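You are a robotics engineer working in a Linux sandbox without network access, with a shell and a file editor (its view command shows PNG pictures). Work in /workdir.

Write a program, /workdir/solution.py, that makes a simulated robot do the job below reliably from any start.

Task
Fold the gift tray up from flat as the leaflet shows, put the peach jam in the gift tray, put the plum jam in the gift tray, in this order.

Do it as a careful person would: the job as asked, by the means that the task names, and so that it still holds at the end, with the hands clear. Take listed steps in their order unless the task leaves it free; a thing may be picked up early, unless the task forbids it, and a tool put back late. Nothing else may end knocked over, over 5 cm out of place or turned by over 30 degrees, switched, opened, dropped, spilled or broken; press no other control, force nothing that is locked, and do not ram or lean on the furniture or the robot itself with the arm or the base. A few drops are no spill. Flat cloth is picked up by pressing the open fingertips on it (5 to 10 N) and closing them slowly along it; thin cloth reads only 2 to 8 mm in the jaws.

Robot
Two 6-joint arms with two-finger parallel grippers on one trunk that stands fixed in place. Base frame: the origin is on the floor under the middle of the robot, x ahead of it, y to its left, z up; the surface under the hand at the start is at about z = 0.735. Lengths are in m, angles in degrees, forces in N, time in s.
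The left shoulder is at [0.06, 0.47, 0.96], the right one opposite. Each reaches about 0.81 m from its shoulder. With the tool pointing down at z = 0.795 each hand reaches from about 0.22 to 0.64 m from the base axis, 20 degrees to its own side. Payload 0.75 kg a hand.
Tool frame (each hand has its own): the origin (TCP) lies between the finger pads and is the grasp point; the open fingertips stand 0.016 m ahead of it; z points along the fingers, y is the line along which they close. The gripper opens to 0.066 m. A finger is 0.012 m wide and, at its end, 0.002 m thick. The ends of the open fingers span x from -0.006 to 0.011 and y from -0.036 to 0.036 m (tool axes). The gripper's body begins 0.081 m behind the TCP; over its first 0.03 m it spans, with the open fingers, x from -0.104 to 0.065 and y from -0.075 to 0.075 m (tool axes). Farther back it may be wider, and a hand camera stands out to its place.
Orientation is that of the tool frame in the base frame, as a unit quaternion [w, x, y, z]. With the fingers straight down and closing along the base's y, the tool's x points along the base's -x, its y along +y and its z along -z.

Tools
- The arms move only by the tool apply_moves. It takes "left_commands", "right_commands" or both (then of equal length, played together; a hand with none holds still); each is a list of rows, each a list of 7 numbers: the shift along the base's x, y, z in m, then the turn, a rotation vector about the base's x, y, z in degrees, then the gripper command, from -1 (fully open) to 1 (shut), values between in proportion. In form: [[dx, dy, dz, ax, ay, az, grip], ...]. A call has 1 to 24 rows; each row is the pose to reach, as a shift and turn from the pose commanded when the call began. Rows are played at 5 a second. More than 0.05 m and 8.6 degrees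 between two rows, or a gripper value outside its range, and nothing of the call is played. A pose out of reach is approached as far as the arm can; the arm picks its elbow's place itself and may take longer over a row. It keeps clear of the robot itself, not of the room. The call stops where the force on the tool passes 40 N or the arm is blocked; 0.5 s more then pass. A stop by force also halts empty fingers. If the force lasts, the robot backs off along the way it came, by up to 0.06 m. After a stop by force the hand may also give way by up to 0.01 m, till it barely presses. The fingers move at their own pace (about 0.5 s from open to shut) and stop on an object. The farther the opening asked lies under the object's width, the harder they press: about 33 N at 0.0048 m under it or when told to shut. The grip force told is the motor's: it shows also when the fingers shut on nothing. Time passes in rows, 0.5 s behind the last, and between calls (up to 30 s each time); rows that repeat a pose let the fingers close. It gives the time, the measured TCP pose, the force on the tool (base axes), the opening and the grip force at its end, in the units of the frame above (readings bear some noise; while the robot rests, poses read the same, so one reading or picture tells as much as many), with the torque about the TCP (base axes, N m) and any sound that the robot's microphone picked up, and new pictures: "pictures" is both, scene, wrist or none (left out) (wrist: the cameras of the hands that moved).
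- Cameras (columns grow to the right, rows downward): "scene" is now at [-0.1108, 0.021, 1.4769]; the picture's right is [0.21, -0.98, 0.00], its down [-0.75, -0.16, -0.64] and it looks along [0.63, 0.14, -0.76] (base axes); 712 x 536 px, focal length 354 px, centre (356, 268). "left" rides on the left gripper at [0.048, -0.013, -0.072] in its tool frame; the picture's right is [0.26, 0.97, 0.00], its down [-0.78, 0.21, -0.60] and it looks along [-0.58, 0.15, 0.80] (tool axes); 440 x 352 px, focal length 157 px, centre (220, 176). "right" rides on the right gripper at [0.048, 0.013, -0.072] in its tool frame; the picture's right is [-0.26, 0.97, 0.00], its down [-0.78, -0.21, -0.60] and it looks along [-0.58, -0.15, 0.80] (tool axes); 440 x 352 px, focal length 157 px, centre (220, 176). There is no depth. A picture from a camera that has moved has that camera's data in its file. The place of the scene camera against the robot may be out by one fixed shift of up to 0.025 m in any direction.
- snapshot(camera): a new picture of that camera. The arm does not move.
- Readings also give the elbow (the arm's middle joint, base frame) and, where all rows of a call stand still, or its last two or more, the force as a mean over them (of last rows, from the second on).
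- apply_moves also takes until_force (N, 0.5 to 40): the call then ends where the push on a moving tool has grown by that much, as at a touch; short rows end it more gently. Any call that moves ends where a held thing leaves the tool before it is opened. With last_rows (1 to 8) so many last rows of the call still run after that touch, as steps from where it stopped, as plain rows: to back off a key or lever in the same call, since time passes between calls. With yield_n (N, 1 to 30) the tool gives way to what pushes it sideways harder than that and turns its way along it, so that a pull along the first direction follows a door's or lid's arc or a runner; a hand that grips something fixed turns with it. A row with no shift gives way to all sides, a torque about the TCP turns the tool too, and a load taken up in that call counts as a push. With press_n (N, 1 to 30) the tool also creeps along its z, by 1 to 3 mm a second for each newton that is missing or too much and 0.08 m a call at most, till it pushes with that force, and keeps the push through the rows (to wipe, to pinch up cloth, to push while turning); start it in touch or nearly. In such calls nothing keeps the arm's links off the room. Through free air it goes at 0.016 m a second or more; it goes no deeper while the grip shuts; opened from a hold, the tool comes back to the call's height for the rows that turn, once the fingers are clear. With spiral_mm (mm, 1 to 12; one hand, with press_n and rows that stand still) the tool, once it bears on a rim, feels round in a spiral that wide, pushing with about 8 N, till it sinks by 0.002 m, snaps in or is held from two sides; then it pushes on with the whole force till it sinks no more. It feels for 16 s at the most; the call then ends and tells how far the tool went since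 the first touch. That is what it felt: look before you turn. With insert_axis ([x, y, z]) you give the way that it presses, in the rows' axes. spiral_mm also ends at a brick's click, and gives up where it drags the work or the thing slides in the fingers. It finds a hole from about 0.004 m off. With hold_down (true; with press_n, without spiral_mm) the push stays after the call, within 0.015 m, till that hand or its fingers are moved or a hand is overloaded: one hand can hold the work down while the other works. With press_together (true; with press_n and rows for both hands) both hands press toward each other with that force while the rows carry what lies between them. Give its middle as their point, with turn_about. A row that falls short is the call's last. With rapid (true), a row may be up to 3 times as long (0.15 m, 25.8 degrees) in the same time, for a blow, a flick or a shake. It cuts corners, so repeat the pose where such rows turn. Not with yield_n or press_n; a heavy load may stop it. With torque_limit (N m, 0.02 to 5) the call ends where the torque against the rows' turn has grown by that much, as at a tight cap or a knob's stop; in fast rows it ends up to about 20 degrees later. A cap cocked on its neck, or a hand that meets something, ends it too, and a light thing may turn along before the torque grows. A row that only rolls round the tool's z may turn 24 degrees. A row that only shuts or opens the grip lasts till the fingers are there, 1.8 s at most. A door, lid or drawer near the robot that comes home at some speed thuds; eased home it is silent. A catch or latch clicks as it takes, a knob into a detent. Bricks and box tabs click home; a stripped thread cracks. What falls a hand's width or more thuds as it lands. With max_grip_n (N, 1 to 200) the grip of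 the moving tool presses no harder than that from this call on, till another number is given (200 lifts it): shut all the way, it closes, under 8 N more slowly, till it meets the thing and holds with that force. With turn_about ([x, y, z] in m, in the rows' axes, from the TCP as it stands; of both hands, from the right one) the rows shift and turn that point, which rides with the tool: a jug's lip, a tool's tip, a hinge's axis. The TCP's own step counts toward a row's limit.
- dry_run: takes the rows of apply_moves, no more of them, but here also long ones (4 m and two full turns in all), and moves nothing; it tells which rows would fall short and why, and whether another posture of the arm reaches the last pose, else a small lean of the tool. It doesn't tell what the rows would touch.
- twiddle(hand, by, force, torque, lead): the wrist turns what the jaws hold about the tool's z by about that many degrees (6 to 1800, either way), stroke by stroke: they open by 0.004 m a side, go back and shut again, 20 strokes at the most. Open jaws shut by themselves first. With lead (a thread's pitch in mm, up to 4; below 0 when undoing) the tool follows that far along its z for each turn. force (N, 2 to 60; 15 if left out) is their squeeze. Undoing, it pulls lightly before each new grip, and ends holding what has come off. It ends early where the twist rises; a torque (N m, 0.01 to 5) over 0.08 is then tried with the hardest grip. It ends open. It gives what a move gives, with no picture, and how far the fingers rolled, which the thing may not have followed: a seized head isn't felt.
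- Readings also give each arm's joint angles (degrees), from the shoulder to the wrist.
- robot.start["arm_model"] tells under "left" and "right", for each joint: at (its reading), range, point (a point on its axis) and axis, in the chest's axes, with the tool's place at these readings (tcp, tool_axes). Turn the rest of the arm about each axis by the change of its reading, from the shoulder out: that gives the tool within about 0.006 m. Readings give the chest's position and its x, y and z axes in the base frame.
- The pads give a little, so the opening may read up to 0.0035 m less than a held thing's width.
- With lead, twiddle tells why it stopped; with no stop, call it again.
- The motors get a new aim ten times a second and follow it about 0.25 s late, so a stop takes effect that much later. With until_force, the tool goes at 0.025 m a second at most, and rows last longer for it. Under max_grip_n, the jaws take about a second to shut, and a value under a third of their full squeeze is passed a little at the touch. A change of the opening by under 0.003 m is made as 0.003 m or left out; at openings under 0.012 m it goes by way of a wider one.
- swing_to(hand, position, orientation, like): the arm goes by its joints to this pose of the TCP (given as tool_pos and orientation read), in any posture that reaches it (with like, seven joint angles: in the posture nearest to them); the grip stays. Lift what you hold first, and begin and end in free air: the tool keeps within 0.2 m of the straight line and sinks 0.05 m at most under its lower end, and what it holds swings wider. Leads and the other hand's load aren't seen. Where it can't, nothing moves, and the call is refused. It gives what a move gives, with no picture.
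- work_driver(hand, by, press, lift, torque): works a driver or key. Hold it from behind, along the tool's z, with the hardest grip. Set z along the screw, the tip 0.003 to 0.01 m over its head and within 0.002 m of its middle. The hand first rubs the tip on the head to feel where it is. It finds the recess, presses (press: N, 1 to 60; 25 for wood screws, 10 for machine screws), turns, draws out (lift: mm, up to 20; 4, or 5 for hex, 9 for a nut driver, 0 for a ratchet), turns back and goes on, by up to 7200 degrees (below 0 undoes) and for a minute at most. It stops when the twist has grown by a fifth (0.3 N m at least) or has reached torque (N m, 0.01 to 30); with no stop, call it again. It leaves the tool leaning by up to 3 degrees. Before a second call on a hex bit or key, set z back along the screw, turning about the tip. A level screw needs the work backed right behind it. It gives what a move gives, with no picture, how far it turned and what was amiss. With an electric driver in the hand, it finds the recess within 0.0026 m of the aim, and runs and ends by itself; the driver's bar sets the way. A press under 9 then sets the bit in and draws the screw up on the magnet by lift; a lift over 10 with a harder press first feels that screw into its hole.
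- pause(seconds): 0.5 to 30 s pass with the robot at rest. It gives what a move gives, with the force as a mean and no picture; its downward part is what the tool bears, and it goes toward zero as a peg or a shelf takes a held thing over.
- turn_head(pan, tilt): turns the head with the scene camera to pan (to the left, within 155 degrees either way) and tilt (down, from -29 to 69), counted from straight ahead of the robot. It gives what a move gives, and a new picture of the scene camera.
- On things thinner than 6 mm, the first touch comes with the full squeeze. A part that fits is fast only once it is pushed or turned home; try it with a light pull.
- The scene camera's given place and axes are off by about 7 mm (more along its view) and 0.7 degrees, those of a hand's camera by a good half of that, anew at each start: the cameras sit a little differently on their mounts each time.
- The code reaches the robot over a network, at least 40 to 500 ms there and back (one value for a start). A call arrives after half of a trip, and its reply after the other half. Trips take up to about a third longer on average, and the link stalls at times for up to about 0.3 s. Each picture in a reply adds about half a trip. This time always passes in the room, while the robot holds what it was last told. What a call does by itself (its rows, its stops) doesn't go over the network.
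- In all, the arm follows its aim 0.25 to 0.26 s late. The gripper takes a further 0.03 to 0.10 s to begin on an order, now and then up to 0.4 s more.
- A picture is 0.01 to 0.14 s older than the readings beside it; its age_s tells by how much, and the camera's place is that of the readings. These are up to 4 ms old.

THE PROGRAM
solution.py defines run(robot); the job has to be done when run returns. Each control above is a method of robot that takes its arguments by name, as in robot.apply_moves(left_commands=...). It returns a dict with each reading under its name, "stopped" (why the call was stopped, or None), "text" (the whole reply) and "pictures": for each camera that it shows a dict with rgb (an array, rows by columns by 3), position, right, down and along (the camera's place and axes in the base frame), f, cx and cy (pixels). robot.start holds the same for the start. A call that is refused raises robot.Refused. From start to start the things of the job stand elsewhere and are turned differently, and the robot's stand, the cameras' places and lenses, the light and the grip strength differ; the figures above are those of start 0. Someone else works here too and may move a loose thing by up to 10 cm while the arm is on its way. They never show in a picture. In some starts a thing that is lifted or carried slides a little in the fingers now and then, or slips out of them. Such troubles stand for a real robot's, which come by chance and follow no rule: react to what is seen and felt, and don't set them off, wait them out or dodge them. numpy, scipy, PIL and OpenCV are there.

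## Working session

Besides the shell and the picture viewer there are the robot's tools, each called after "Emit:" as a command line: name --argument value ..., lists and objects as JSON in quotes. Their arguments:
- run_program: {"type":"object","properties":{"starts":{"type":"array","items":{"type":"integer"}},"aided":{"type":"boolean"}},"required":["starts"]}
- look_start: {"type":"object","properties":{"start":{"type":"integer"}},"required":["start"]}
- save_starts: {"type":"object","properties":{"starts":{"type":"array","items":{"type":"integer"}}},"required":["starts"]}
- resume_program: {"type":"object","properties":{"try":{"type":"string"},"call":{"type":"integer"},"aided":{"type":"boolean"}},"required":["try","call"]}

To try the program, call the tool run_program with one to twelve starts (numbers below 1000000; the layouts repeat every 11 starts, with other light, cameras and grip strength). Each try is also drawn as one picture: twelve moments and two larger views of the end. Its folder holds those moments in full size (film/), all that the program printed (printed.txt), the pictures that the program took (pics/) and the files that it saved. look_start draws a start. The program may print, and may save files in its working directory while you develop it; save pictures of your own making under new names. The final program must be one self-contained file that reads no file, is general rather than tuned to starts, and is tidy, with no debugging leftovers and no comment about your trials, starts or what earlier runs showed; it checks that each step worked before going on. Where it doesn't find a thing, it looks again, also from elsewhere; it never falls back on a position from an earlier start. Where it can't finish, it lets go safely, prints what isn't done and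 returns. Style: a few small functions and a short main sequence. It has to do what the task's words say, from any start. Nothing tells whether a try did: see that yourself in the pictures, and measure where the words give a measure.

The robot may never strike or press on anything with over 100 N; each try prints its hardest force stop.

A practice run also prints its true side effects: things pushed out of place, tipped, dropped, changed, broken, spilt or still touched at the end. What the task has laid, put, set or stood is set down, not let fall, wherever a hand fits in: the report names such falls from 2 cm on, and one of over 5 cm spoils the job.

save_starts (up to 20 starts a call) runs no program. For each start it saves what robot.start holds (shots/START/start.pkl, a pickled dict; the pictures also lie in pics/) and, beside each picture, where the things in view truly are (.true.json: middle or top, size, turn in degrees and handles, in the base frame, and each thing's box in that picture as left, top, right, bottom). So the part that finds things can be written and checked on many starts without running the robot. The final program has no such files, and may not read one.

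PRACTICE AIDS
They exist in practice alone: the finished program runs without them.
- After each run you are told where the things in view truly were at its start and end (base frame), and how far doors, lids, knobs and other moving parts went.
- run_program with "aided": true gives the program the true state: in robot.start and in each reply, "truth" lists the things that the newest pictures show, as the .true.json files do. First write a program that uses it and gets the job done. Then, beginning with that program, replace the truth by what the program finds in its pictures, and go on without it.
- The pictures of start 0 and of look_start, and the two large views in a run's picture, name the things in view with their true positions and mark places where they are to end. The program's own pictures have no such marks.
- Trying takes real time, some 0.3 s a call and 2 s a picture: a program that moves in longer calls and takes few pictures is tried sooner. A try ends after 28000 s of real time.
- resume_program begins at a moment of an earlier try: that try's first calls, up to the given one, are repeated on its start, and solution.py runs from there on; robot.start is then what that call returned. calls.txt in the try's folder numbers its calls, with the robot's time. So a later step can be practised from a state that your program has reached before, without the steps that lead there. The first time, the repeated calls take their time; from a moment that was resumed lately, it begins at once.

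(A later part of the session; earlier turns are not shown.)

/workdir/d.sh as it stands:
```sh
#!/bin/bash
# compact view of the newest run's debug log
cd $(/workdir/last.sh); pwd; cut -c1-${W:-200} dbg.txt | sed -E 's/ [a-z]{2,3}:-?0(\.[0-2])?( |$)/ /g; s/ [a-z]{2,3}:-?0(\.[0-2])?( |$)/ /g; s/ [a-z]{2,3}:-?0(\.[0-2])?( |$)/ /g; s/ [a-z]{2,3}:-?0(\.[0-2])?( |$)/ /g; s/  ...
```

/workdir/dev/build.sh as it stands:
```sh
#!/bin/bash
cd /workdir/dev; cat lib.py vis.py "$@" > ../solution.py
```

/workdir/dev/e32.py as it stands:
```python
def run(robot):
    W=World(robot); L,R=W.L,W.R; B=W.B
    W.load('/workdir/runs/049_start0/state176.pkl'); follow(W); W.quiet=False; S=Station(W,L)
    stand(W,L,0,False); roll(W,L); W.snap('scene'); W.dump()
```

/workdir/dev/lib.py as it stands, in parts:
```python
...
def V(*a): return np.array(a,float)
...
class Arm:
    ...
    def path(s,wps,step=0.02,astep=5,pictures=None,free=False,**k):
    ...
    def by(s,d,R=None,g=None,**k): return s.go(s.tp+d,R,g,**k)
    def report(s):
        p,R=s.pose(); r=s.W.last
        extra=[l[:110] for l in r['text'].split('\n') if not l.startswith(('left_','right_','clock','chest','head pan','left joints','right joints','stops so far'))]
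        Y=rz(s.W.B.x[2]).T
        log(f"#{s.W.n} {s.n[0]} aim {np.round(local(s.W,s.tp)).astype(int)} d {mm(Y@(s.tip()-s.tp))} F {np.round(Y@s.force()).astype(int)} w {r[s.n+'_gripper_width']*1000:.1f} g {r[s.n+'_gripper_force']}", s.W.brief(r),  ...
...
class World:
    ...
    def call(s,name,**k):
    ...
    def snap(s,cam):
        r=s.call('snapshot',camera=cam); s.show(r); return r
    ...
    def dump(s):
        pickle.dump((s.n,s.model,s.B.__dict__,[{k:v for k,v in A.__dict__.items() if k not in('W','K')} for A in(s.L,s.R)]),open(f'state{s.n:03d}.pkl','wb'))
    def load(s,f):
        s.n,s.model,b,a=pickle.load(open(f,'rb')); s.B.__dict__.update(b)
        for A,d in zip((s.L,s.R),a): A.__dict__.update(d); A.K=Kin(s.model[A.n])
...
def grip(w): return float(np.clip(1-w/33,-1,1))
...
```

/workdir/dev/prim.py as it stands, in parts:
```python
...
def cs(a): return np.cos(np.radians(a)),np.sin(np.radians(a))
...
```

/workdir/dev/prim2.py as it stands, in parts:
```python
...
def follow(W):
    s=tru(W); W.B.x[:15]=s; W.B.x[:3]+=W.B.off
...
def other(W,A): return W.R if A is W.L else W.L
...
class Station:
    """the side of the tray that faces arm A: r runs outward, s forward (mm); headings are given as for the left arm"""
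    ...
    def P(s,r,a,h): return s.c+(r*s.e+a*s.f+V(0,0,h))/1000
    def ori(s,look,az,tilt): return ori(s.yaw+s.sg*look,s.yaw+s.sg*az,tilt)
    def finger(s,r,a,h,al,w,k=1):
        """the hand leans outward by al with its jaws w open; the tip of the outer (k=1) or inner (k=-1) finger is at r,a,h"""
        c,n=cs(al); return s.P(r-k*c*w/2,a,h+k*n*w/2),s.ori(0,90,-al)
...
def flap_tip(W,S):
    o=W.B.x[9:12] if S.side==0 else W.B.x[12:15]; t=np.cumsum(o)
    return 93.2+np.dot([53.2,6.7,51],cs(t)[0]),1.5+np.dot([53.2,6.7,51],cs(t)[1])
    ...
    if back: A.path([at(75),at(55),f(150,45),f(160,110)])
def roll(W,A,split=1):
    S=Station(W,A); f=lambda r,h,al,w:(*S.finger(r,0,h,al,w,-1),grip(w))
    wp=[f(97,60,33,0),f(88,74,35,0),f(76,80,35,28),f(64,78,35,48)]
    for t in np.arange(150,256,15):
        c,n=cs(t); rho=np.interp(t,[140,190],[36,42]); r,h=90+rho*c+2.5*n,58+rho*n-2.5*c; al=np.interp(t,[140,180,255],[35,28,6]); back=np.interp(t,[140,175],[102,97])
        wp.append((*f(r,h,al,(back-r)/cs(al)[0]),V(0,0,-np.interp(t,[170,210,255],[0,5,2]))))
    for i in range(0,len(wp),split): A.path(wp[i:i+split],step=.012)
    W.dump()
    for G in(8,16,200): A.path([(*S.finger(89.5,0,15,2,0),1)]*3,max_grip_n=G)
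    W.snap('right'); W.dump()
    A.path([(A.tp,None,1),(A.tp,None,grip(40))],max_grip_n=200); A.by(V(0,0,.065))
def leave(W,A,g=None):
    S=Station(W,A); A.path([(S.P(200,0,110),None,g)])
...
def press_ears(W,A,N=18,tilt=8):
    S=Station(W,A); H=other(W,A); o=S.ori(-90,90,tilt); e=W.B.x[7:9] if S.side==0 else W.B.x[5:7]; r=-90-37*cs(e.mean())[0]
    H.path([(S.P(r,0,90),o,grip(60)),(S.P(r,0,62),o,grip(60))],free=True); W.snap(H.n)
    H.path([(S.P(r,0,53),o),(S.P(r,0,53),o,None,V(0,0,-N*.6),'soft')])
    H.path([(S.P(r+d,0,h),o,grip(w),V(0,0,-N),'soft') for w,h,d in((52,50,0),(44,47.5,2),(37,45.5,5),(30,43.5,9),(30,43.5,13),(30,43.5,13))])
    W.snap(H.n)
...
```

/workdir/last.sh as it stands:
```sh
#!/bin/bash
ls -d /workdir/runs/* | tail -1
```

Emit:
resume_program --try "049_start0" --call 176 --aided true

```text
start 0: the program ran to its end; ended at 394 s after 21 calls; force stops 0; side effects: none; picture: runs/051_start0/film.png
truly, at the start (base frame, m): gift tray middle [0.42, -0.012, 0.736], turned -66.0 degrees; peach jam middle [0.559, 0.241, 0.782], turned 71.0 degrees; gift tray inside top [0.423, -0.01, 0.738], turned -66.0 degrees; plum jam middle [0.461, 0.292, 0.782], turned 51.0 degrees; gift tray front wall middle [0.344, -0.047, 0.736], turned to -0.0 degrees (shut 90.0, open 0.0); gift tray right front ear middle [0.393, -0.15, 0.736], turned to -0.0 degrees (shut 90.0, open 0.0); gift tray left front ear middle [0.298, 0.058, 0.736], turned to -0.0 degrees (shut 90.0, open 0.0); gift tray right outer wall middle [0.469, -0.121, 0.736], turned to 0.0 degrees (shut 90.0, open 0.0); gift tray left outer wall middle [0.37, 0.097, 0.736], turned to 0.0 degrees (shut 90.0, open 0.0); gift tray right wall top middle [0.482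, -0.148, 0.736], turned to -0.0 degrees (shut 90.0, open 0.0); gift tray back wall middle [0.495, 0.022, 0.736], turned to -0.0 degrees (shut 90.0, open 0.0); gift tray left wall top middle [0.358, 0.124, 0.736], turned to -0.0 degrees (shut 90.0, open 0.0); gift tray right inner wall middle [0.494, -0.175, 0.736], turned to -0.0 degrees (shut 90.0, open 0.0); gift tray right back ear middle [0.542, -0.083, 0.736], turned to -0.0 degrees (shut 90.0, open 0.0); gift tray left back ear middle [0.447, 0.126, 0.736], turned to 0.0 degrees (shut 90.0, open 0.0); gift tray left inner wall middle [0.345, 0.151, 0.736], turned to -0.0 degrees (shut 90.0, open 0.0)
truly, at the end (base frame, m): gift tray middle [0.315, -0.19, 0.736], turned 89.0 degrees; peach jam middle [0.559, 0.241, 0.782], turned 71.0 degrees; gift tray inside top [0.311, -0.19, 0.738], turned 89.0 degrees; plum jam middle [0.461, 0.292, 0.782], turned 51.0 degrees; gift tray right inner wall middle [0.317, -0.061, 0.809], turned to 41.3 degrees (shut 90.0, open 0.0); gift tray back wall middle [0.255, -0.189, 0.763], turned to 81.0 degrees (shut 90.0, open 0.0); gift tray right wall top middle [0.317, -0.061, 0.78], turned to 1.3 degrees (shut 90.0, open 0.0); gift tray front wall middle [0.377, -0.191, 0.763], turned to 78.8 degrees (shut 90.0, open 0.0); gift tray left back ear middle [0.277, -0.284, 0.765], turned to 78.7 degrees (shut 90.0, open 0.0); gift tray left front ear middle [0.351, -0.284, 0.766], turned to 80.4 degrees (shut 90.0, open 0.0); gift tray right outer wall middle [0.317, -0.08, 0.757], turned to 51.0 degrees (shut 90.0, open 0.0); gift tray right front ear middle [0.354, -0.096, 0.766], turned to 79.1 degrees (shut 90.0, open 0.0); gift tray right back ear middle [0.28, -0.095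, 0.765], turned to 79.5 degrees (shut 90.0, open 0.0); gift tray left outer wall middle [0.313, -0.31, 0.737], turned to 0.5 degrees (shut 90.0, open 0.0); gift tray left wall top middle [0.313, -0.34, 0.737], turned to 0.2 degrees (shut 90.0, open 0.0); gift tray left inner wall middle [0.312, -0.369, 0.737], turned to 0.2 degrees (shut 90.0, open 0.0)
truly, parts that move: gift tray front wall turns from 90 (shut) to 0 (open) degrees: -0 at the start, -0 to 92.4 on the way, 78.8 at the end; gift tray right front ear turns from 90 (shut) to 0 (open) degrees: -0 at the start, -0 to 90 on the way, 79.1 at the end; gift tray left front ear turns from 90 (shut) to 0 (open) degrees: -0 at the start, -0 to 133.3 on the way, 80.4 at the end; gift tray right outer wall turns from 90 (shut) to 0 (open) degrees: 0 at the start, -0.1 to 90.5 on the way, 51 at the end; gift tray left outer wall turns from 90 (shut) to 0 (open) degrees: 0 at the start, 0 to 7.8 on the way, 0.5 at the end; gift tray right wall top turns from 90 (shut) to 0 (open) degrees: -0 at the start, -1.1 to 12.3 on the way, 1.3 at the end; gift tray back wall turns from 90 (shut) to 0 (open) degrees: -0 at the start, -0 to 92.5 on the way, 81 at the end; gift tray left wall top turns from 90 (shut) to 0 (open) degrees: -0 at the start, -0.1 to 0.2 on the way, 0.2 at the end
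```

```bash
cd /workdir; W=250 ./d.sh | sed -E 's/ l[bf]e:[0-9.]+//g; s/ rfe:[0-9.]+//'
```

```text
/workdir/runs/051_start0
#177 l aim [149 0 25] d [0.1 -1. 1.1] F [7 5 5] w 0.0 g 25.8 | [318 -105] 90 bw:89.6 fw:85.8 rbe:85.6 riw:41 row:44.3 rwt:1.2
#178 l aim [95 0 46] d [2.2 -1.6 -1.7] F [12 7 3] w 0.0 g 25.9 | [318 -105] 90 bw:89.6 fw:85.7 rbe:89.3 riw:40.9 row:87.3 rwt:1.2
#179 l aim [97 0 60] d [1.9 -0.1 -1.5] F [-11 -8 -6] w 0.0 g 24.9 | [318 -105] 90 tilt1 bw:89.7 fw:85.9 low:1.8 rbe:89 riw:40.9 row:83.6 rwt:1.2
#180 l aim [88 0 74] d [1.3 -0.3 -1.6] F [2 1 -7] w 0.0 g 25.5 | [318 -106] 90 tilt6 bw:90.4 fw:86.7 low:5.7 rbe:89.4 riw:40.9 row:88.6 rwt:1.2
#181 l aim [88 0 72] d [2. -3.8 -1.4] F [10 4 5] w 27.2 g 0.0 | [319 -113] 89 tilt8 bw:92.5 fw:88.7 low:7.8 rbe:90 riw:40.9 row:90.5 rwt:1.2
#182 l aim [84 0 64] d [7.5 -7.3 -4.8] F [18 5 5] w 47.2 g 0.1 | [321 -122] 88 tilt6 bw:92.5 fw:90.1 low:6 rbe:90 riw:40.9 row:90.5 rwt:1.2
#183 l aim [80 0 65] d [6.6 -4.2 -6.4] F [17 7 3] w 49.2 g 0.0 | [319 -129] 88 tilt6 bw:92.5 fw:92.4 low:5.7 rbe:90 riw:40.9 row:90.5 rwt:1.2
#184 l aim [76 0 57] d [1.8 0. -3.9] F [11 6 4] w 53.2 g 0.1 | [316 -146] 89 tilt4 bw:89.4 fw:89.9 low:3.9 rbe:89.2 riw:40.9 row:86.1 rwt:1.2
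#185 l aim [73 0 48] d [1.5 0.6 -2.8] F [12 7 3] w 53.2 g 0.0 | [315 -185] 89 bw:81.4 fw:79.1 rbe:80.5 riw:41.1 row:53.4 rwt:1.2
#186 l aim [73 0 39] d [2.7 1.2 -5.4] F [12 7 3] w 53.2 g 0.1 | [315 -189] 89 bw:81.1 fw:78.8 rbe:79.5 riw:41.1 row:50.8 rwt:1.2
#187 l aim [75 0 31] d [4.1 0.4 -8.1] F [13 7 4] w 47.2 g 0.1 | [315 -189] 89 bw:81.1 fw:78.8 rbe:79.5 riw:41.1 row:50.8 rwt:1.2
#188 l aim [78 0 25] d [3.5 0.6 -6.5] F [13 7 3] w 40.0 g 0.1 | [315 -189] 89 bw:81.1 fw:78.8 rbe:79.5 riw:41.1 row:50.8 rwt:1.2
#189 l aim [82 0 20] d [2.5 0.4 -5.6] F [14 7 4] w 30.4 g 0.1 | [315 -189] 89 bw:81.1 fw:78.8 rbe:79.5 riw:41.1 row:50.8 rwt:1.2
#190 l aim [87 0 17] d [2.3 0. -4.8] F [15 8 2] w 20.0 g 0.1 | [315 -189] 89 bw:81.1 fw:78.8 rbe:79.5 riw:41.1 row:50.8 rwt:1.2
#191 l aim [90 0 15] d [0.4 -0.4 -2.2] F [0 0 3] w 0.0 g 0.0 | [315 -189] 89 bw:81.1 fw:78.8 rbe:79.5 riw:41.1 row:50.8 rwt:1.2
#192 l aim [90 0 15] d [0.2 -0.2 -2.3] F [7 3 3] w 0.0 g 2.9 | [315 -189] 89 bw:81.1 fw:78.8 rbe:79.5 riw:41.1 row:50.8 rwt:1.2
#193 l aim [90 0 15] d [0.1 -0.1 -2.4] F [6 3 4] w 0.0 g 3.4 | [315 -189] 89 bw:81.1 fw:78.8 rbe:79.5 riw:41.1 row:50.8 rwt:1.2
 TRUTH | [315 -189] 89 bw:81.1 fw:78.8 rbe:79.5 riw:41.1 row:50.8 rwt:1.2
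#195 l aim [90 0 15] d [0.1 -0.3 -2.6] F [7 3 3] w 40.0 g 0.1 | [315 -190] 89 bw:81 fw:78.8 rbe:79.6 riw:41.3 row:51.2 rwt:1.3
#196 l aim [90 0 80] d [-1. 0.7 -1.2] F [1 1 -6] w 40.0 g 0.0 | [315 -190] 89 bw:81 fw:78.8 rbe:79.5 riw:41.3 row:51 rwt:1.3
 TRUTH | [315 -190] 89 bw:81 fw:78.8 rbe:79.5 riw:41.3 row:51 rwt:1.3
197 393.4 s snapshot
```

```bash
cd /workdir/dev; python3 - <<'E'
s=open('prim2.py').read()
a=s.index('def roll('); b=s.index('def leave(')
s=s[:a]+'''def roll(W,A,split=1):
    S=Station(W,A); f=lambda r,h,al,w,N=0:(*S.finger(r,0,h,al,w,-1),grip(w),V(0,0,-N)); r,h=flap_tip(W,S)
    A.path([f(max(r,135)+14,h+15,35,60),f(max(r,135)+14,80,35,60)],free=True)
    wp=[f(112,82,35,60),f(88,82,35,60),f(68,77,35,60),f(55,66,34,58,2),f(49,53,30,56,4),f(50,41,24,51,5),f(56,30,17,43,5),f(65,21,10,33,4),f(76,16,4,21,3)]
    for i in range(0,len(wp),split): A.path(wp[i:i+split],step=.012)
    W.dump()
    for G in(8,16,200): A.path([(*S.finger(89.5,0,15,2,0),1)]*3,max_grip_n=G)
    W.snap('right'); W.dump()
    A.path([(A.tp,None,1),(A.tp,None,grip(40))],max_grip_n=200); A.by(V(0,0,.065))
'''+s[b:]
open('prim2.py','w').write(s)
E
sed -i 's/stand(W,L,0,False); //' e32.py
./build.sh prim.py prim2.py e32.py
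```

```text
(no output)
```

Emit:
resume_program --try "049_start0" --call 176 --aided true

```text
start 0: the program ran to its end; ended at 389 s after 18 calls; force stops 0; side effects: gift tray left front ear is still touched; gift tray left back ear is still touched; picture: runs/052_start0/film.png
truly, at the start (base frame, m): gift tray middle [0.42, -0.012, 0.736], turned -66.0 degrees; peach jam middle [0.559, 0.241, 0.782], turned 71.0 degrees; gift tray inside top [0.423, -0.01, 0.738], turned -66.0 degrees; plum jam middle [0.461, 0.292, 0.782], turned 51.0 degrees; gift tray front wall middle [0.344, -0.047, 0.736], turned to -0.0 degrees (shut 90.0, open 0.0); gift tray right front ear middle [0.393, -0.15, 0.736], turned to -0.0 degrees (shut 90.0, open 0.0); gift tray left front ear middle [0.298, 0.058, 0.736], turned to -0.0 degrees (shut 90.0, open 0.0); gift tray right outer wall middle [0.469, -0.121, 0.736], turned to 0.0 degrees (shut 90.0, open 0.0); gift tray left outer wall middle [0.37, 0.097, 0.736], turned to 0.0 degrees (shut 90.0, open 0.0); gift tray right wall top middle [0.482, -0.148, 0.736], turned to -0.0 degrees (shut 90.0, open 0.0); gift tray back wall middle [0.495, 0.022, 0.736], turned to -0.0 degrees (shut 90.0, open 0.0); gift tray left wall top middle [0.358, 0.124, 0.736], turned to -0.0 degrees (shut 90.0, open 0.0); gift tray right inner wall middle [0.494, -0.175, 0.736], turned to -0.0 degrees (shut 90.0, open 0.0); gift tray right back ear middle [0.542, -0.083, 0.736], turned to -0.0 degrees (shut 90.0, open 0.0); gift tray left back ear middle [0.447, 0.126, 0.736], turned to 0.0 degrees (shut 90.0, open 0.0); gift tray left inner wall middle [0.345, 0.151, 0.736], turned to -0.0 degrees (shut 90.0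, open 0.0)
truly, at the end (base frame, m): gift tray middle [0.32, -0.105, 0.736], turned 89.0 degrees; peach jam middle [0.559, 0.241, 0.782], turned 71.0 degrees; gift tray inside top [0.316, -0.105, 0.738], turned 89.0 degrees; plum jam middle [0.461, 0.292, 0.782], turned 51.0 degrees; gift tray left back ear middle [0.286, -0.191, 0.762], turned to 97.0 degrees (shut 90.0, open 0.0); gift tray left front ear middle [0.352, -0.192, 0.763], turned to 98.8 degrees (shut 90.0, open 0.0); gift tray right inner wall middle [0.321, 0.0, 0.797], turned to 74.2 degrees (shut 90.0, open 0.0); gift tray left outer wall middle [0.318, -0.225, 0.737], turned to 0.6 degrees (shut 90.0, open 0.0); gift tray left wall top middle [0.318, -0.255, 0.737], turned to -0.0 degrees (shut 90.0, open 0.0); gift tray right front ear middle [0.355, -0.013, 0.763], turned to 83.4 degrees (shut 90.0, open 0.0); gift tray right outer wall middle [0.321, 0.005, 0.757], turned to 51.7 degrees (shut 90.0, open 0.0); gift tray right back ear middle [0.289, -0.013, 0.762], turned to 86.5 degrees (shut 90.0, open 0.0); gift tray left inner wall middle [0.317, -0.284, 0.737], turned to 0.0 degrees (shut 90.0, open 0.0); gift tray back wall middle [0.263, -0.104, 0.763], turned to 89.7 degrees (shut 90.0, open 0.0); gift tray front wall middle [0.378, -0.106, 0.763], turned to 85.8 degrees (shut 90.0, open 0.0); small jam board middle [0.51, 0.267, 0.741], turned 63.0 degrees
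truly, parts that move: gift tray front wall turns from 90 (shut) to 0 (open) degrees: -0 at the start, -0 to 86.3 on the way, 85.8 at the end; gift tray right front ear turns from 90 (shut) to 0 (open) degrees: -0 at the start, -0 to 90 on the way, 83.4 at the end; gift tray left front ear turns from 90 (shut) to 0 (open) degrees: -0 at the start, -0 to 102.6 on the way, 98.8 at the end; gift tray right outer wall turns from 90 (shut) to 0 (open) degrees: 0 at the start, 0 to 90.6 on the way, 51.7 at the end; gift tray left outer wall turns from 90 (shut) to 0 (open) degrees: 0 at the start, 0 to 3.2 on the way, 0.6 at the end; gift tray right wall top turns from 90 (shut) to 0 (open) degrees: -0 at the start, -0 to 55.5 on the way, 25.7 at the end; gift tray back wall turns from 90 (shut) to 0 (open) degrees: -0 at the start, -0 to 90.1 on the way, 89.7 at the end; gift tray left wall top turns from 90 (shut) to 0 (open) degrees: -0 at the start, -0.1 to -0 on the way, -0 at the end
```

```bash
cd /workdir; W=250 ./d.sh | sed -E 's/ l[bf]e:[0-9.]+//g; s/ rfe:[0-9.]+//'
```

```text
/workdir/runs/052_start0
#177 l aim [178 0 63] d [0.7 -0.1 -0.2] F [-1 -1 4] w 59.6 g 0.1 | [318 -105] 90 bw:89.6 fw:85.8 rbe:85.6 riw:41 row:44.3 rwt:1.2
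#178 l aim [137 0 65] d [0.8 -2.6 -0.3] F [8 6 3] w 59.6 g 0.0 | [318 -105] 90 bw:89.6 fw:85.8 rbe:87.3 riw:45.9 row:62 rwt:2.4
#179 l aim [113 0 65] d [1.8 -1.7 -0.4] F [8 7 4] w 59.6 g 0.2 | [318 -105] 90 bw:89.6 fw:85.8 rbe:88.6 riw:48.5 row:78.1 rwt:2.8
#180 l aim [93 0 60] d [1.9 -1.9 -0.6] F [12 6 3] w 59.6 g 0.1 | [318 -105] 90 bw:89.6 fw:85.8 rbe:90 riw:53.8 row:90.5 rwt:5.1
#181 l aim [79 0 50] d [2.1 -1.2 -1.7] F [9 4 6] w 56.8 g 0.7 | [318 -105] 90 bw:89.6 fw:85.8 rbe:89.6 riw:78.3 row:90 rwt:10.4
#182 l aim [73 0 39] d [2.7 -0.4 -3.6] F [10 8 5] w 56.8 g 0.4 | [318 -105] 90 bw:89.6 fw:85.8 rbe:90 riw:97 row:90.5 rwt:11.6
#183 l aim [73 0 31] d [3.2 0.2 -5.6] F [11 7 4] w 51.2 g 0.5 | [318 -105] 90 bw:89.6 fw:85.8 rbe:89.7 riw:115 row:90.3 rwt:10.8
#184 l aim [77 0 24] d [2.7 1.2 -5.4] F [12 7 3] w 43.2 g 1.0 | [318 -105] 90 bw:89.7 fw:85.8 rbe:89.3 riw:130 row:87.5 rwt:10
#185 l aim [81 0 18] d [1.9 0.8 -5.1] F [12 8 3] w 32.8 g 0.0 | [318 -104] 90 bw:90 fw:86 rbe:89.7 riw:137 row:90.1 rwt:14.7
#186 l aim [81 0 18] d [5.2 1.6 -7.5] F [-2 -1 0] w 19.6 g 6.9 | [318 -103] 90 bw:90.1 fw:86.2 rbe:90.1 riw:131 row:90.5 rwt:33.8 stopped in row 2 (left hand): the held thing left the tool; the commanded pose is now the 
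#187 l aim [86 0 15] d [-0.2 1.5 -4.1] F [10 6 -1] w 19.6 g 6.6 | [318 -103] 90 bw:90.1 fw:86.1 rbe:90 riw:130 row:90.5 rwt:34.5
#188 l aim [90 0 15] d [-3.5 0. 5.] F [12 8 0] w 19.2 g 5.2 | [318 -103] 90 tilt3 bw:90 fw:86.1 low:3.2 rbe:90 riw:130 row:90.5 rwt:35.4
#189 l aim [90 0 15] d [-2.6 -2.2 5.] F [4 1 1] w 14.8 g 13.6 | [320 -104] 89 tilt3 bw:90 fw:86.2 low:3.2 rbe:90.2 riw:128 row:90.6 rwt:42.6
#190 l aim [90 0 15] d [-1.3 -2.5 4.8] F [-1 -1 0] w 8.8 g 28.6 | [320 -106] 89 tilt3 bw:90.1 fw:86.3 low:3.1 rbe:89.9 riw:124 row:90.6 rwt:54.8
 TRUTH | [320 -106] 89 tilt3 bw:90.1 fw:86.3 low:3.1 rbe:89.9 riw:124 row:90.6 rwt:55.5
#192 l aim [90 0 15] d [-2.7 -1.9 4.6] F [-1 0 1] w 40.0 g 0.0 | [320 -105] 89 bw:89.6 fw:85.8 rbe:89.4 riw:115 row:88.2 rwt:37.5
#193 l aim [90 0 80] d [-6.7 -3.2 12.3] F [1 1 -6] w 40.0 g 0.0 | [320 -105] 89 bw:89.7 fw:85.8 rbe:86.5 riw:74.4 row:51.7 rwt:25.7
 TRUTH | [320 -105] 89 bw:89.7 fw:85.8 rbe:86.5 riw:74.3 row:51.7
194 388.4 s snapshot
```

```bash
cd /workdir/dev; cat >> prim2.py <<'E'
def raise_flap(W,A,r=-5,tilt=20,a=-12,up=30):
    S=Station(W,A); H=other(W,A); o=S.ori(-90,90,tilt); P=lambda v,h:S.P(r,v,h)
    f=lambda r,h,al=32,w=66:(*S.finger(r,a,h,al,w),grip(w))
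    H.path([(P(-64,90),o,grip(40)),(P(-62,25),o,grip(40))],free=True); H.path([(P(-57,25),o,1)],max_grip_n=25)
    H.path([(P(-56,25+up),o,1)])
    A.path([f(222,30),f(220,4)],free=True); W.snap(A.n); A.path([f(197,4),f(195,10)])
    H.path([(P(-57,25),o,1),(P(-57,25),o,1,V(0,0,-14),'soft')])
    wp=[]
    for t in np.arange(8,93,7):
        rho=np.interp(t,[0,30,90],[102,94,86]); c,n=cs(t); wp.append(f(94+rho*c,rho*n,np.interp(t,[30,90],[32,24])))
    for i in range(0,len(wp),3): A.path(wp[i:i+3],step=.014)
    W.call('pause',seconds=2); A.report()
    A.path([f(80,85,26,58)],step=.005); A.path([f(66,79,28,52)],step=.005); W.call('pause',seconds=2); A.report()
    A.path([f(100,85,24,60),f(145,90,20),f(165,128,20)])
    H.path([(H.tp,None,1,V(0,0,0),'soft'),(H.tp,None,grip(40))],max_grip_n=200); H.path([(P(-62,90),o)])
E
cat > e32.py <<'E'
def run(robot):
    W=World(robot); L,R=W.L,W.R; B=W.B
    W.load('/workdir/runs/047_start0/state149.pkl'); follow(W); W.quiet=False; S=Station(W,L)
    raise_flap(W,L); follow(W); W.dump(); press_ears(W,L); follow(W); W.dump(); roll(W,L); W.snap('scene'); W.dump()
E
./build.sh prim.py prim2.py e32.py
```

```text
(no output)
```

Emit:
resume_program --try "047_start0" --call 149 --aided true

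```text
start 0: the program ran to its end; ended at 364 s after 41 calls; force stops 0; side effects: gift tray left front ear is still touched; gift tray left back ear is still touched; picture: runs/053_start0/film.png
truly, at the start (base frame, m): gift tray middle [0.42, -0.012, 0.736], turned -66.0 degrees; peach jam middle [0.559, 0.241, 0.782], turned 71.0 degrees; gift tray inside top [0.423, -0.01, 0.738], turned -66.0 degrees; plum jam middle [0.461, 0.292, 0.782], turned 51.0 degrees; gift tray front wall middle [0.344, -0.047, 0.736], turned to -0.0 degrees (shut 90.0, open 0.0); gift tray right front ear middle [0.393, -0.15, 0.736], turned to -0.0 degrees (shut 90.0, open 0.0); gift tray left front ear middle [0.298, 0.058, 0.736], turned to -0.0 degrees (shut 90.0, open 0.0); gift tray right outer wall middle [0.469, -0.121, 0.736], turned to 0.0 degrees (shut 90.0, open 0.0); gift tray left outer wall middle [0.37, 0.097, 0.736], turned to 0.0 degrees (shut 90.0, open 0.0); gift tray right wall top middle [0.482, -0.148, 0.736], turned to -0.0 degrees (shut 90.0, open 0.0); gift tray back wall middle [0.495, 0.022, 0.736], turned to -0.0 degrees (shut 90.0, open 0.0); gift tray left wall top middle [0.358, 0.124, 0.736], turned to -0.0 degrees (shut 90.0, open 0.0); gift tray right inner wall middle [0.494, -0.175, 0.736], turned to -0.0 degrees (shut 90.0, open 0.0); gift tray right back ear middle [0.542, -0.083, 0.736], turned to -0.0 degrees (shut 90.0, open 0.0); gift tray left back ear middle [0.447, 0.126, 0.736], turned to 0.0 degrees (shut 90.0, open 0.0); gift tray left inner wall middle [0.345, 0.151, 0.736], turned to -0.0 degrees (shut 90.0, open 0.0)
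truly, at the end (base frame, m): gift tray middle [0.329, -0.105, 0.737], turned 90.0 degrees; peach jam middle [0.559, 0.241, 0.782], turned 71.0 degrees; gift tray inside top [0.325, -0.105, 0.739], turned 90.0 degrees; plum jam middle [0.461, 0.292, 0.782], turned 51.0 degrees; gift tray right inner wall middle [0.329, -0.002, 0.798], turned to 62.1 degrees (shut 90.0, open 0.0); gift tray left back ear middle [0.298, -0.195, 0.761], turned to 88.5 degrees (shut 90.0, open 0.0); gift tray left front ear middle [0.362, -0.195, 0.763], turned to 90.2 degrees (shut 90.0, open 0.0); gift tray right wall top middle [0.329, 0.022, 0.783], turned to 39.6 degrees (shut 90.0, open 0.0); gift tray left outer wall middle [0.328, -0.225, 0.737], turned to 1.0 degrees (shut 90.0, open 0.0); gift tray right front ear middle [0.363, -0.012, 0.765], turned to 83.3 degrees (shut 90.0, open 0.0); gift tray right outer wall middle [0.329, 0.005, 0.759], turned to 51.3 degrees (shut 90.0, open 0.0); gift tray right back ear middle [0.298, -0.014, 0.762], turned to 88.2 degrees (shut 90.0, open 0.0); gift tray left wall top middle [0.328, -0.254, 0.737], turned to -0.0 degrees (shut 90.0, open 0.0); gift tray left inner wall middle [0.328, -0.284, 0.737], turned to 0.0 degrees (shut 90.0, open 0.0); gift tray back wall middle [0.273, -0.105, 0.764], turned to 92.3 degrees (shut 90.0, open 0.0); gift tray front wall middle [0.387, -0.105, 0.764], turned to 85.8 degrees (shut 90.0, open 0.0)
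truly, parts that move: gift tray front wall turns from 90 (shut) to 0 (open) degrees: -0 at the start, -0 to 85.8 on the way, 85.8 at the end; gift tray right front ear turns from 90 (shut) to 0 (open) degrees: -0 at the start, -0 to 94 on the way, 83.3 at the end; gift tray left front ear turns from 90 (shut) to 0 (open) degrees: -0 at the start, -0 to 90.2 on the way, 90.2 at the end; gift tray right outer wall turns from 90 (shut) to 0 (open) degrees: 0 at the start, 0 to 90.6 on the way, 51.3 at the end; gift tray left outer wall turns from 90 (shut) to 0 (open) degrees: 0 at the start, 0 to 1.6 on the way, 1 at the end; gift tray right wall top turns from 90 (shut) to 0 (open) degrees: -0 at the start, -0.1 to 71.1 on the way, 39.6 at the end; gift tray back wall turns from 90 (shut) to 0 (open) degrees: -0 at the start, -0 to 92.5 on the way, 92.3 at the end; gift tray left wall top turns from 90 (shut) to 0 (open) degrees: -0 at the start, -0.1 to -0 on the way, -0 at the end
```

```bash
cd /workdir; W=250 ./d.sh | sed -E 's/ l[bf]e:[0-9.]+//g; s/ rfe:[0-9.]+//'
```

```text
/workdir/runs/053_start0
#150 r aim [-5 62 25] d [-0.5 -0.4 0.4] F [1 -1 4] w 40.4 g 0.0 | [324 -108] 90 bw:78.8 fw:73.3 rbe:79
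#151 r aim [-5 57 25] d [0.4 -0.5 0.1] F [-5 5 4] w 2.4 g 23.6 | [325 -108] 91 tilt1 bw:91.5 fw:73.3 rbe:78.9
#152 r aim [-5 56 55] d [-0.7 0.3 -1.6] F [-1 2 -8] w 1.6 g 32.9 | [324 -110] 90 tilt14 bw:76.7 fw:73.3 rbe:78.9
#153 l aim [192 12 22] d [-2.6 -3.5 3.8] F [6 4 6] w 66.0 g 0.1 | [324 -109] 90 tilt15 bw:76.1 fw:73.3 rbe:78.9
 TRUTH | [324 -109] 90 tilt15 bw:76.1 fw:73.3 rbe:78.9
#155 l aim [167 12 28] d [0.5 -0.3 -0.3] F [-1 -1 -7] w 66.0 g 0.1 | [324 -109] 90 tilt15 bw:75.7 fw:73.3 rbe:78.9
#156 r aim [-5 57 25] d [-0.8 -0.7 0.] F [-4 1 19] w 1.6 g 33.5 | [325 -110] 90 bw:90.6 fw:73.3 rbe:78.9 riw:2.6 row:5.8 rwt:3
#157 l aim [155 12 54] d [2.5 -1. -2.3] F [2 1 -8] w 66.0 g 1.0 | [325 -110] 90 bw:90.3 fw:73.3 rbe:79.1 riw:8.1 row:13.8 rwt:9.3
#158 l aim [133 12 80] d [3.5 -1.2 -4.] F [5 2 -6] w 66.0 g 0.1 | [325 -110] 90 bw:88.6 fw:73.3 rbe:80.6 riw:12.6 row:27.8 rwt:14.3
#159 l aim [104 12 96] d [2.6 -1.8 -1.7] F [11 7 2] w 66.0 g 0.4 | [325 -110] 90 bw:89.5 fw:73.3 rbe:86.6 riw:7.3 row:54.6 rwt:8.5
#160 l aim [72 12 100] d [3. -1.6 -0.6] F [12 7 2] w 66.0 g 0.2 | [325 -110] 90 bw:89.8 fw:73.2 rbe:88.6 riw:6 row:77.2 rwt:7.2
#161 l aim [61 12 99] d [2.6 -1.7 -0.4] F [14 7 1] w 66.0 g 0.1 | [325 -110] 90 bw:89.9 fw:73.2 rbe:89.2 riw:5.7 row:84.9 rwt:6.8
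#162 l aim [61 12 99] d [2. -1.6 -0.7] F [12 6 1] w 66.0 g 0.7 | [325 -110] 90 bw:90.1 fw:73.2 rbe:89.2 riw:5 row:85.9 rwt:6
#163 l aim [54 12 98] d [1.8 -0.6 -1.1] F [0 -2 6] w 58.4 g 1.5 | [325 -110] 90 bw:90.2 fw:73.2 rbe:90.1 riw:8.7 row:90.5 rwt:11.4
#164 l aim [43 12 91] d [2.2 -0.6 -1.] F [16 7 4] w 52.8 g 1.0 | [325 -110] 90 bw:90.2 fw:73.2 rbe:90.2 riw:12.4 row:90.6 rwt:35.2
#165 l aim [43 12 91] d [1.2 -0.9 -1.2] F [13 7 4] w 52.8 g 1.0 | [325 -110] 90 bw:90.2 fw:73.2 rbe:90.2 riw:12.4 row:90.6 rwt:36.5
#166 l aim [134 12 139] d [-0.1 -0.9 0.9] F [-12 -7 -3] w 66.0 g 0.0 | [325 -110] 90 bw:90.3 fw:73.2 rbe:86.8 riw:1.5 row:50 rwt:17.1
#167 r aim [-5 57 25] d [-0.7 0.5 -1.8] F [-3 3 5] w 39.6 g 0.1 | [325 -110] 90 bw:81.2 fw:73.2 rbe:79.3 riw:1.5 row:49.8 rwt:17.1
#168 r aim [-5 62 90] d [0.6 -0.3 -1.4] F [-1 1 -8] w 39.6 g 0.2 | [325 -110] 90 bw:81.2 fw:73.2 rbe:79.3 riw:1.5 row:49.8 rwt:17.1
#169 r aim [-97 0 62] d [0.9 -1.3 0.2] F [2 -2 5] w 59.6 g 0.1 | [325 -110] 90 bw:81.2 fw:73.2 rbe:79.3 riw:1.5 row:49.8 rwt:17.1
 TRUTH | [325 -110] 90 bw:81.2 fw:73.2 rbe:79.3 riw:1.5 row:49.8 rwt:17.1
#171 r aim [-97 0 53] d [0.4 -0.2 0.] F [-2 2 12] w 59.2 g 0.1 | [328 -109] 90 bw:81.3 fw:77.4 rbe:79.2 riw:1.4 row:49.5 rwt:17.1
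#172 r aim [-84 0 44] d [-7.5 -0.1 0.9] F [-14 9 24] w 29.6 g 0.1 | [329 -105] 90 bw:92.5 fw:85.7 rbe:88.1 riw:1.4 row:46.2 rwt:17
 TRUTH | [329 -105] 90 bw:92.5 fw:85.7 rbe:88.1 riw:1.4 row:46.2 rwt:17
#174 l aim [194 0 63] d [-0.9 -1.4 2.4] F [-2 -2 4] w 60.0 g 0.1 | [329 -104] 90 bw:92.5 fw:85.7 rbe:88.1 riw:1.4 row:46.2 rwt:17
#175 l aim [137 0 65] d [0.9 -0.6 -0.5] F [9 5 4] w 60.0 g 0.1 | [329 -104] 90 bw:92.5 fw:85.7 rbe:88.8 riw:2 row:70.4 rwt:19.3
#176 l aim [113 0 65] d [1.9 0.6 -1.] F [10 7 3] w 60.0 g 0.1 | [329 -104] 90 bw:92.4 fw:85.7 rbe:89.4 riw:2 row:87.2 rwt:19.6
#177 l aim [93 0 60] d [4.2 -1. -3.1] F [14 8 4] w 59.6 g 0.1 | [329 -104] 90 bw:92.4 fw:85.7 rbe:89.9 riw:9.7 row:90.5 rwt:43.2
#178 l aim [79 0 50] d [2.8 -1.8 -1.9] F [12 6 4] w 56.8 g 0.1 | [329 -104] 90 bw:92.4 fw:85.7 rbe:89.9 riw:11.7 row:90.2 rwt:69
#179 l aim [73 0 39] d [2.9 -2.4 -1.] F [12 6 7] w 56.8 g 0.8 | [329 -104] 90 bw:91.9 fw:85.4 rbe:89.7 riw:30.6 row:90.1 rwt:69.7
#180 l aim [73 0 31] d [2.6 -1. -3.4] F [11 7 5] w 51.2 g 0.1 | [329 -104] 90 bw:91.7 fw:85.2 rbe:89.6 riw:51.2 row:90 rwt:70.4
#181 l aim [77 0 24] d [2.3 0.2 -3.3] F [12 8 4] w 43.2 g 0.9 | [329 -104] 90 bw:91.6 fw:85.2 rbe:89.5 riw:67.3 row:89.9 rwt:70.8
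#182 l aim [81 0 18] d [1.6 1.1 -2.9] F [13 8 5] w 31.2 g 0.7 | [329 -104] 90 bw:91.6 fw:85.1 rbe:89.5 riw:83.8 row:89.7 rwt:71.1
#183 l aim [86 0 15] d [2.7 1.4 -5.4] F [15 8 2] w 20.8 g 0.4 | [329 -105] 90 bw:91.6 fw:85.2 rbe:89.5 riw:102 row:89.3 rwt:69.9
#184 l aim [90 0 15] d [0.5 1.6 -2.5] F [12 8 2] w 8.8 g 13.0 | [329 -105] 90 tilt1 bw:91.6 fw:85.2 low:1.6 rbe:89.6 riw:110 row:90 rwt:69.8
#185 l aim [90 0 15] d [0.6 1.6 -3.] F [-1 0 2] w 8.4 g 22.3 | [329 -105] 90 tilt1 bw:91.6 fw:85.2 low:1.6 rbe:89.6 riw:110 row:90 rwt:70
#186 l aim [90 0 15] d [0.7 1.4 -3.4] F [0 -1 3] w 8.4 g 22.7 | [329 -105] 90 tilt1 bw:91.6 fw:85.2 low:1.6 rbe:89.6 riw:110 row:90 rwt:70
 TRUTH | [329 -105] 90 tilt1 bw:91.6 fw:85.2 low:1.6 rbe:89.6 riw:110 row:90 rwt:70.1
#188 l aim [90 0 15] d [0.8 1.4 -3.6] F [-1 0 3] w 39.6 g 0.5 | [329 -105] 90 bw:91.7 fw:85.3 rbe:89.5 riw:97.6 row:88.6 rwt:63.6
#189 l aim [90 0 80] d [0.1 1.6 -0.1] F [2 1 -6] w 39.6 g 0.0 | [329 -105] 90 bw:92.3 fw:85.8 rbe:88.2 riw:62.1 row:51.4 rwt:39.6
 TRUTH | [329 -105] 90 bw:92.3 fw:85.8 rbe:88.2 riw:62.1 row:51.3 rwt:39.6
190 364.1 s snapshot
```

```bash
cd /workdir; ls; ls dev; wc -l dev/*.py; cat dev/build.sh; cat d.sh
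```

```text
d.sh
dev
last.sh
mont.py
pics
runs
shots
solution.py
start0
build.sh
col.py
des.py
des2.py
des3.py
des4.py
des5.py
des6.py
des7.py
des8.py
e1.py
e10.py
e11.py
e12.py
e13.py
e14.py
e15.py
e16.py
e17.py
e18.py
e19.py
e2.py
e20.py
e21.py
e22.py
e23.py
e24.py
e25.py
e26.py
e27.py
e28.py
e29.py
e3.py
e30.py
e31.py
e32.py
e4.py
e5.py
e6.py
e7.py
e8.py
e9.py
fr.py
fr2.py
fr3.py
id1.py
lib.py
plot.py
prim.py
prim2.py
reach.py
rect.py
t1.py
t2.py
t3.py
vis.py
   45 dev/col.py
   27 dev/des.py
   19 dev/des2.py
   24 dev/des3.py
   17 dev/des4.py
    6 dev/des5.py
    7 dev/des6.py
   12 dev/des7.py
   14 dev/des8.py
   11 dev/e1.py
   10 dev/e10.py
   24 dev/e11.py
   12 dev/e12.py
   38 dev/e13.py
    9 dev/e14.py
   28 dev/e15.py
   13 dev/e16.py
   12 dev/e17.py
    9 dev/e18.py
   10 dev/e19.py
   20 dev/e2.py
   17 dev/e20.py
    7 dev/e21.py
   15 dev/e22.py
    4 dev/e23.py
   20 dev/e24.py
    9 dev/e25.py
    4 dev/e26.py
    7 dev/e27.py
   10 dev/e28.py
    4 dev/e29.py
   21 dev/e3.py
    7 dev/e30.py
    7 dev/e31.py
    4 dev/e32.py
   17 dev/e4.py
   19 dev/e5.py
   26 dev/e6.py
   16 dev/e7.py
   16 dev/e8.py
   17 dev/e9.py
   20 dev/fr.py
   24 dev/fr2.py
   13 dev/fr3.py
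   24 dev/id1.py
  184 dev/lib.py
   11 dev/plot.py
   44 dev/prim.py
  151 dev/prim2.py
   14 dev/reach.py
   29 dev/rect.py
   25 dev/t1.py
   17 dev/t2.py
   16 dev/t3.py
  219 dev/vis.py
 1405 total
#!/bin/bash
cd /workdir/dev; cat lib.py vis.py "$@" > ../solution.py
#!/bin/bash
# compact view of the newest run's debug log
cd $(/workdir/last.sh); pwd; cut -c1-${W:-200} dbg.txt | sed -E 's/ [a-z]{2,3}:-?0(\.[0-2])?( |$)/ /g; s/ [a-z]{2,3}:-?0(\.[0-2])?( |$)/ /g; s/ [a-z]{2,3}:-?0(\.[0-2])?( |$)/ /g; s/ [a-z]{2,3}:-?0(\.[0-2])?( |$)/ /g; s/ +/ /g; s/\[ /[/g; s/ \]/]/g' | grep -E "${1:-.}"; tail -1 calls.txt; tail -5 printed.txt
```

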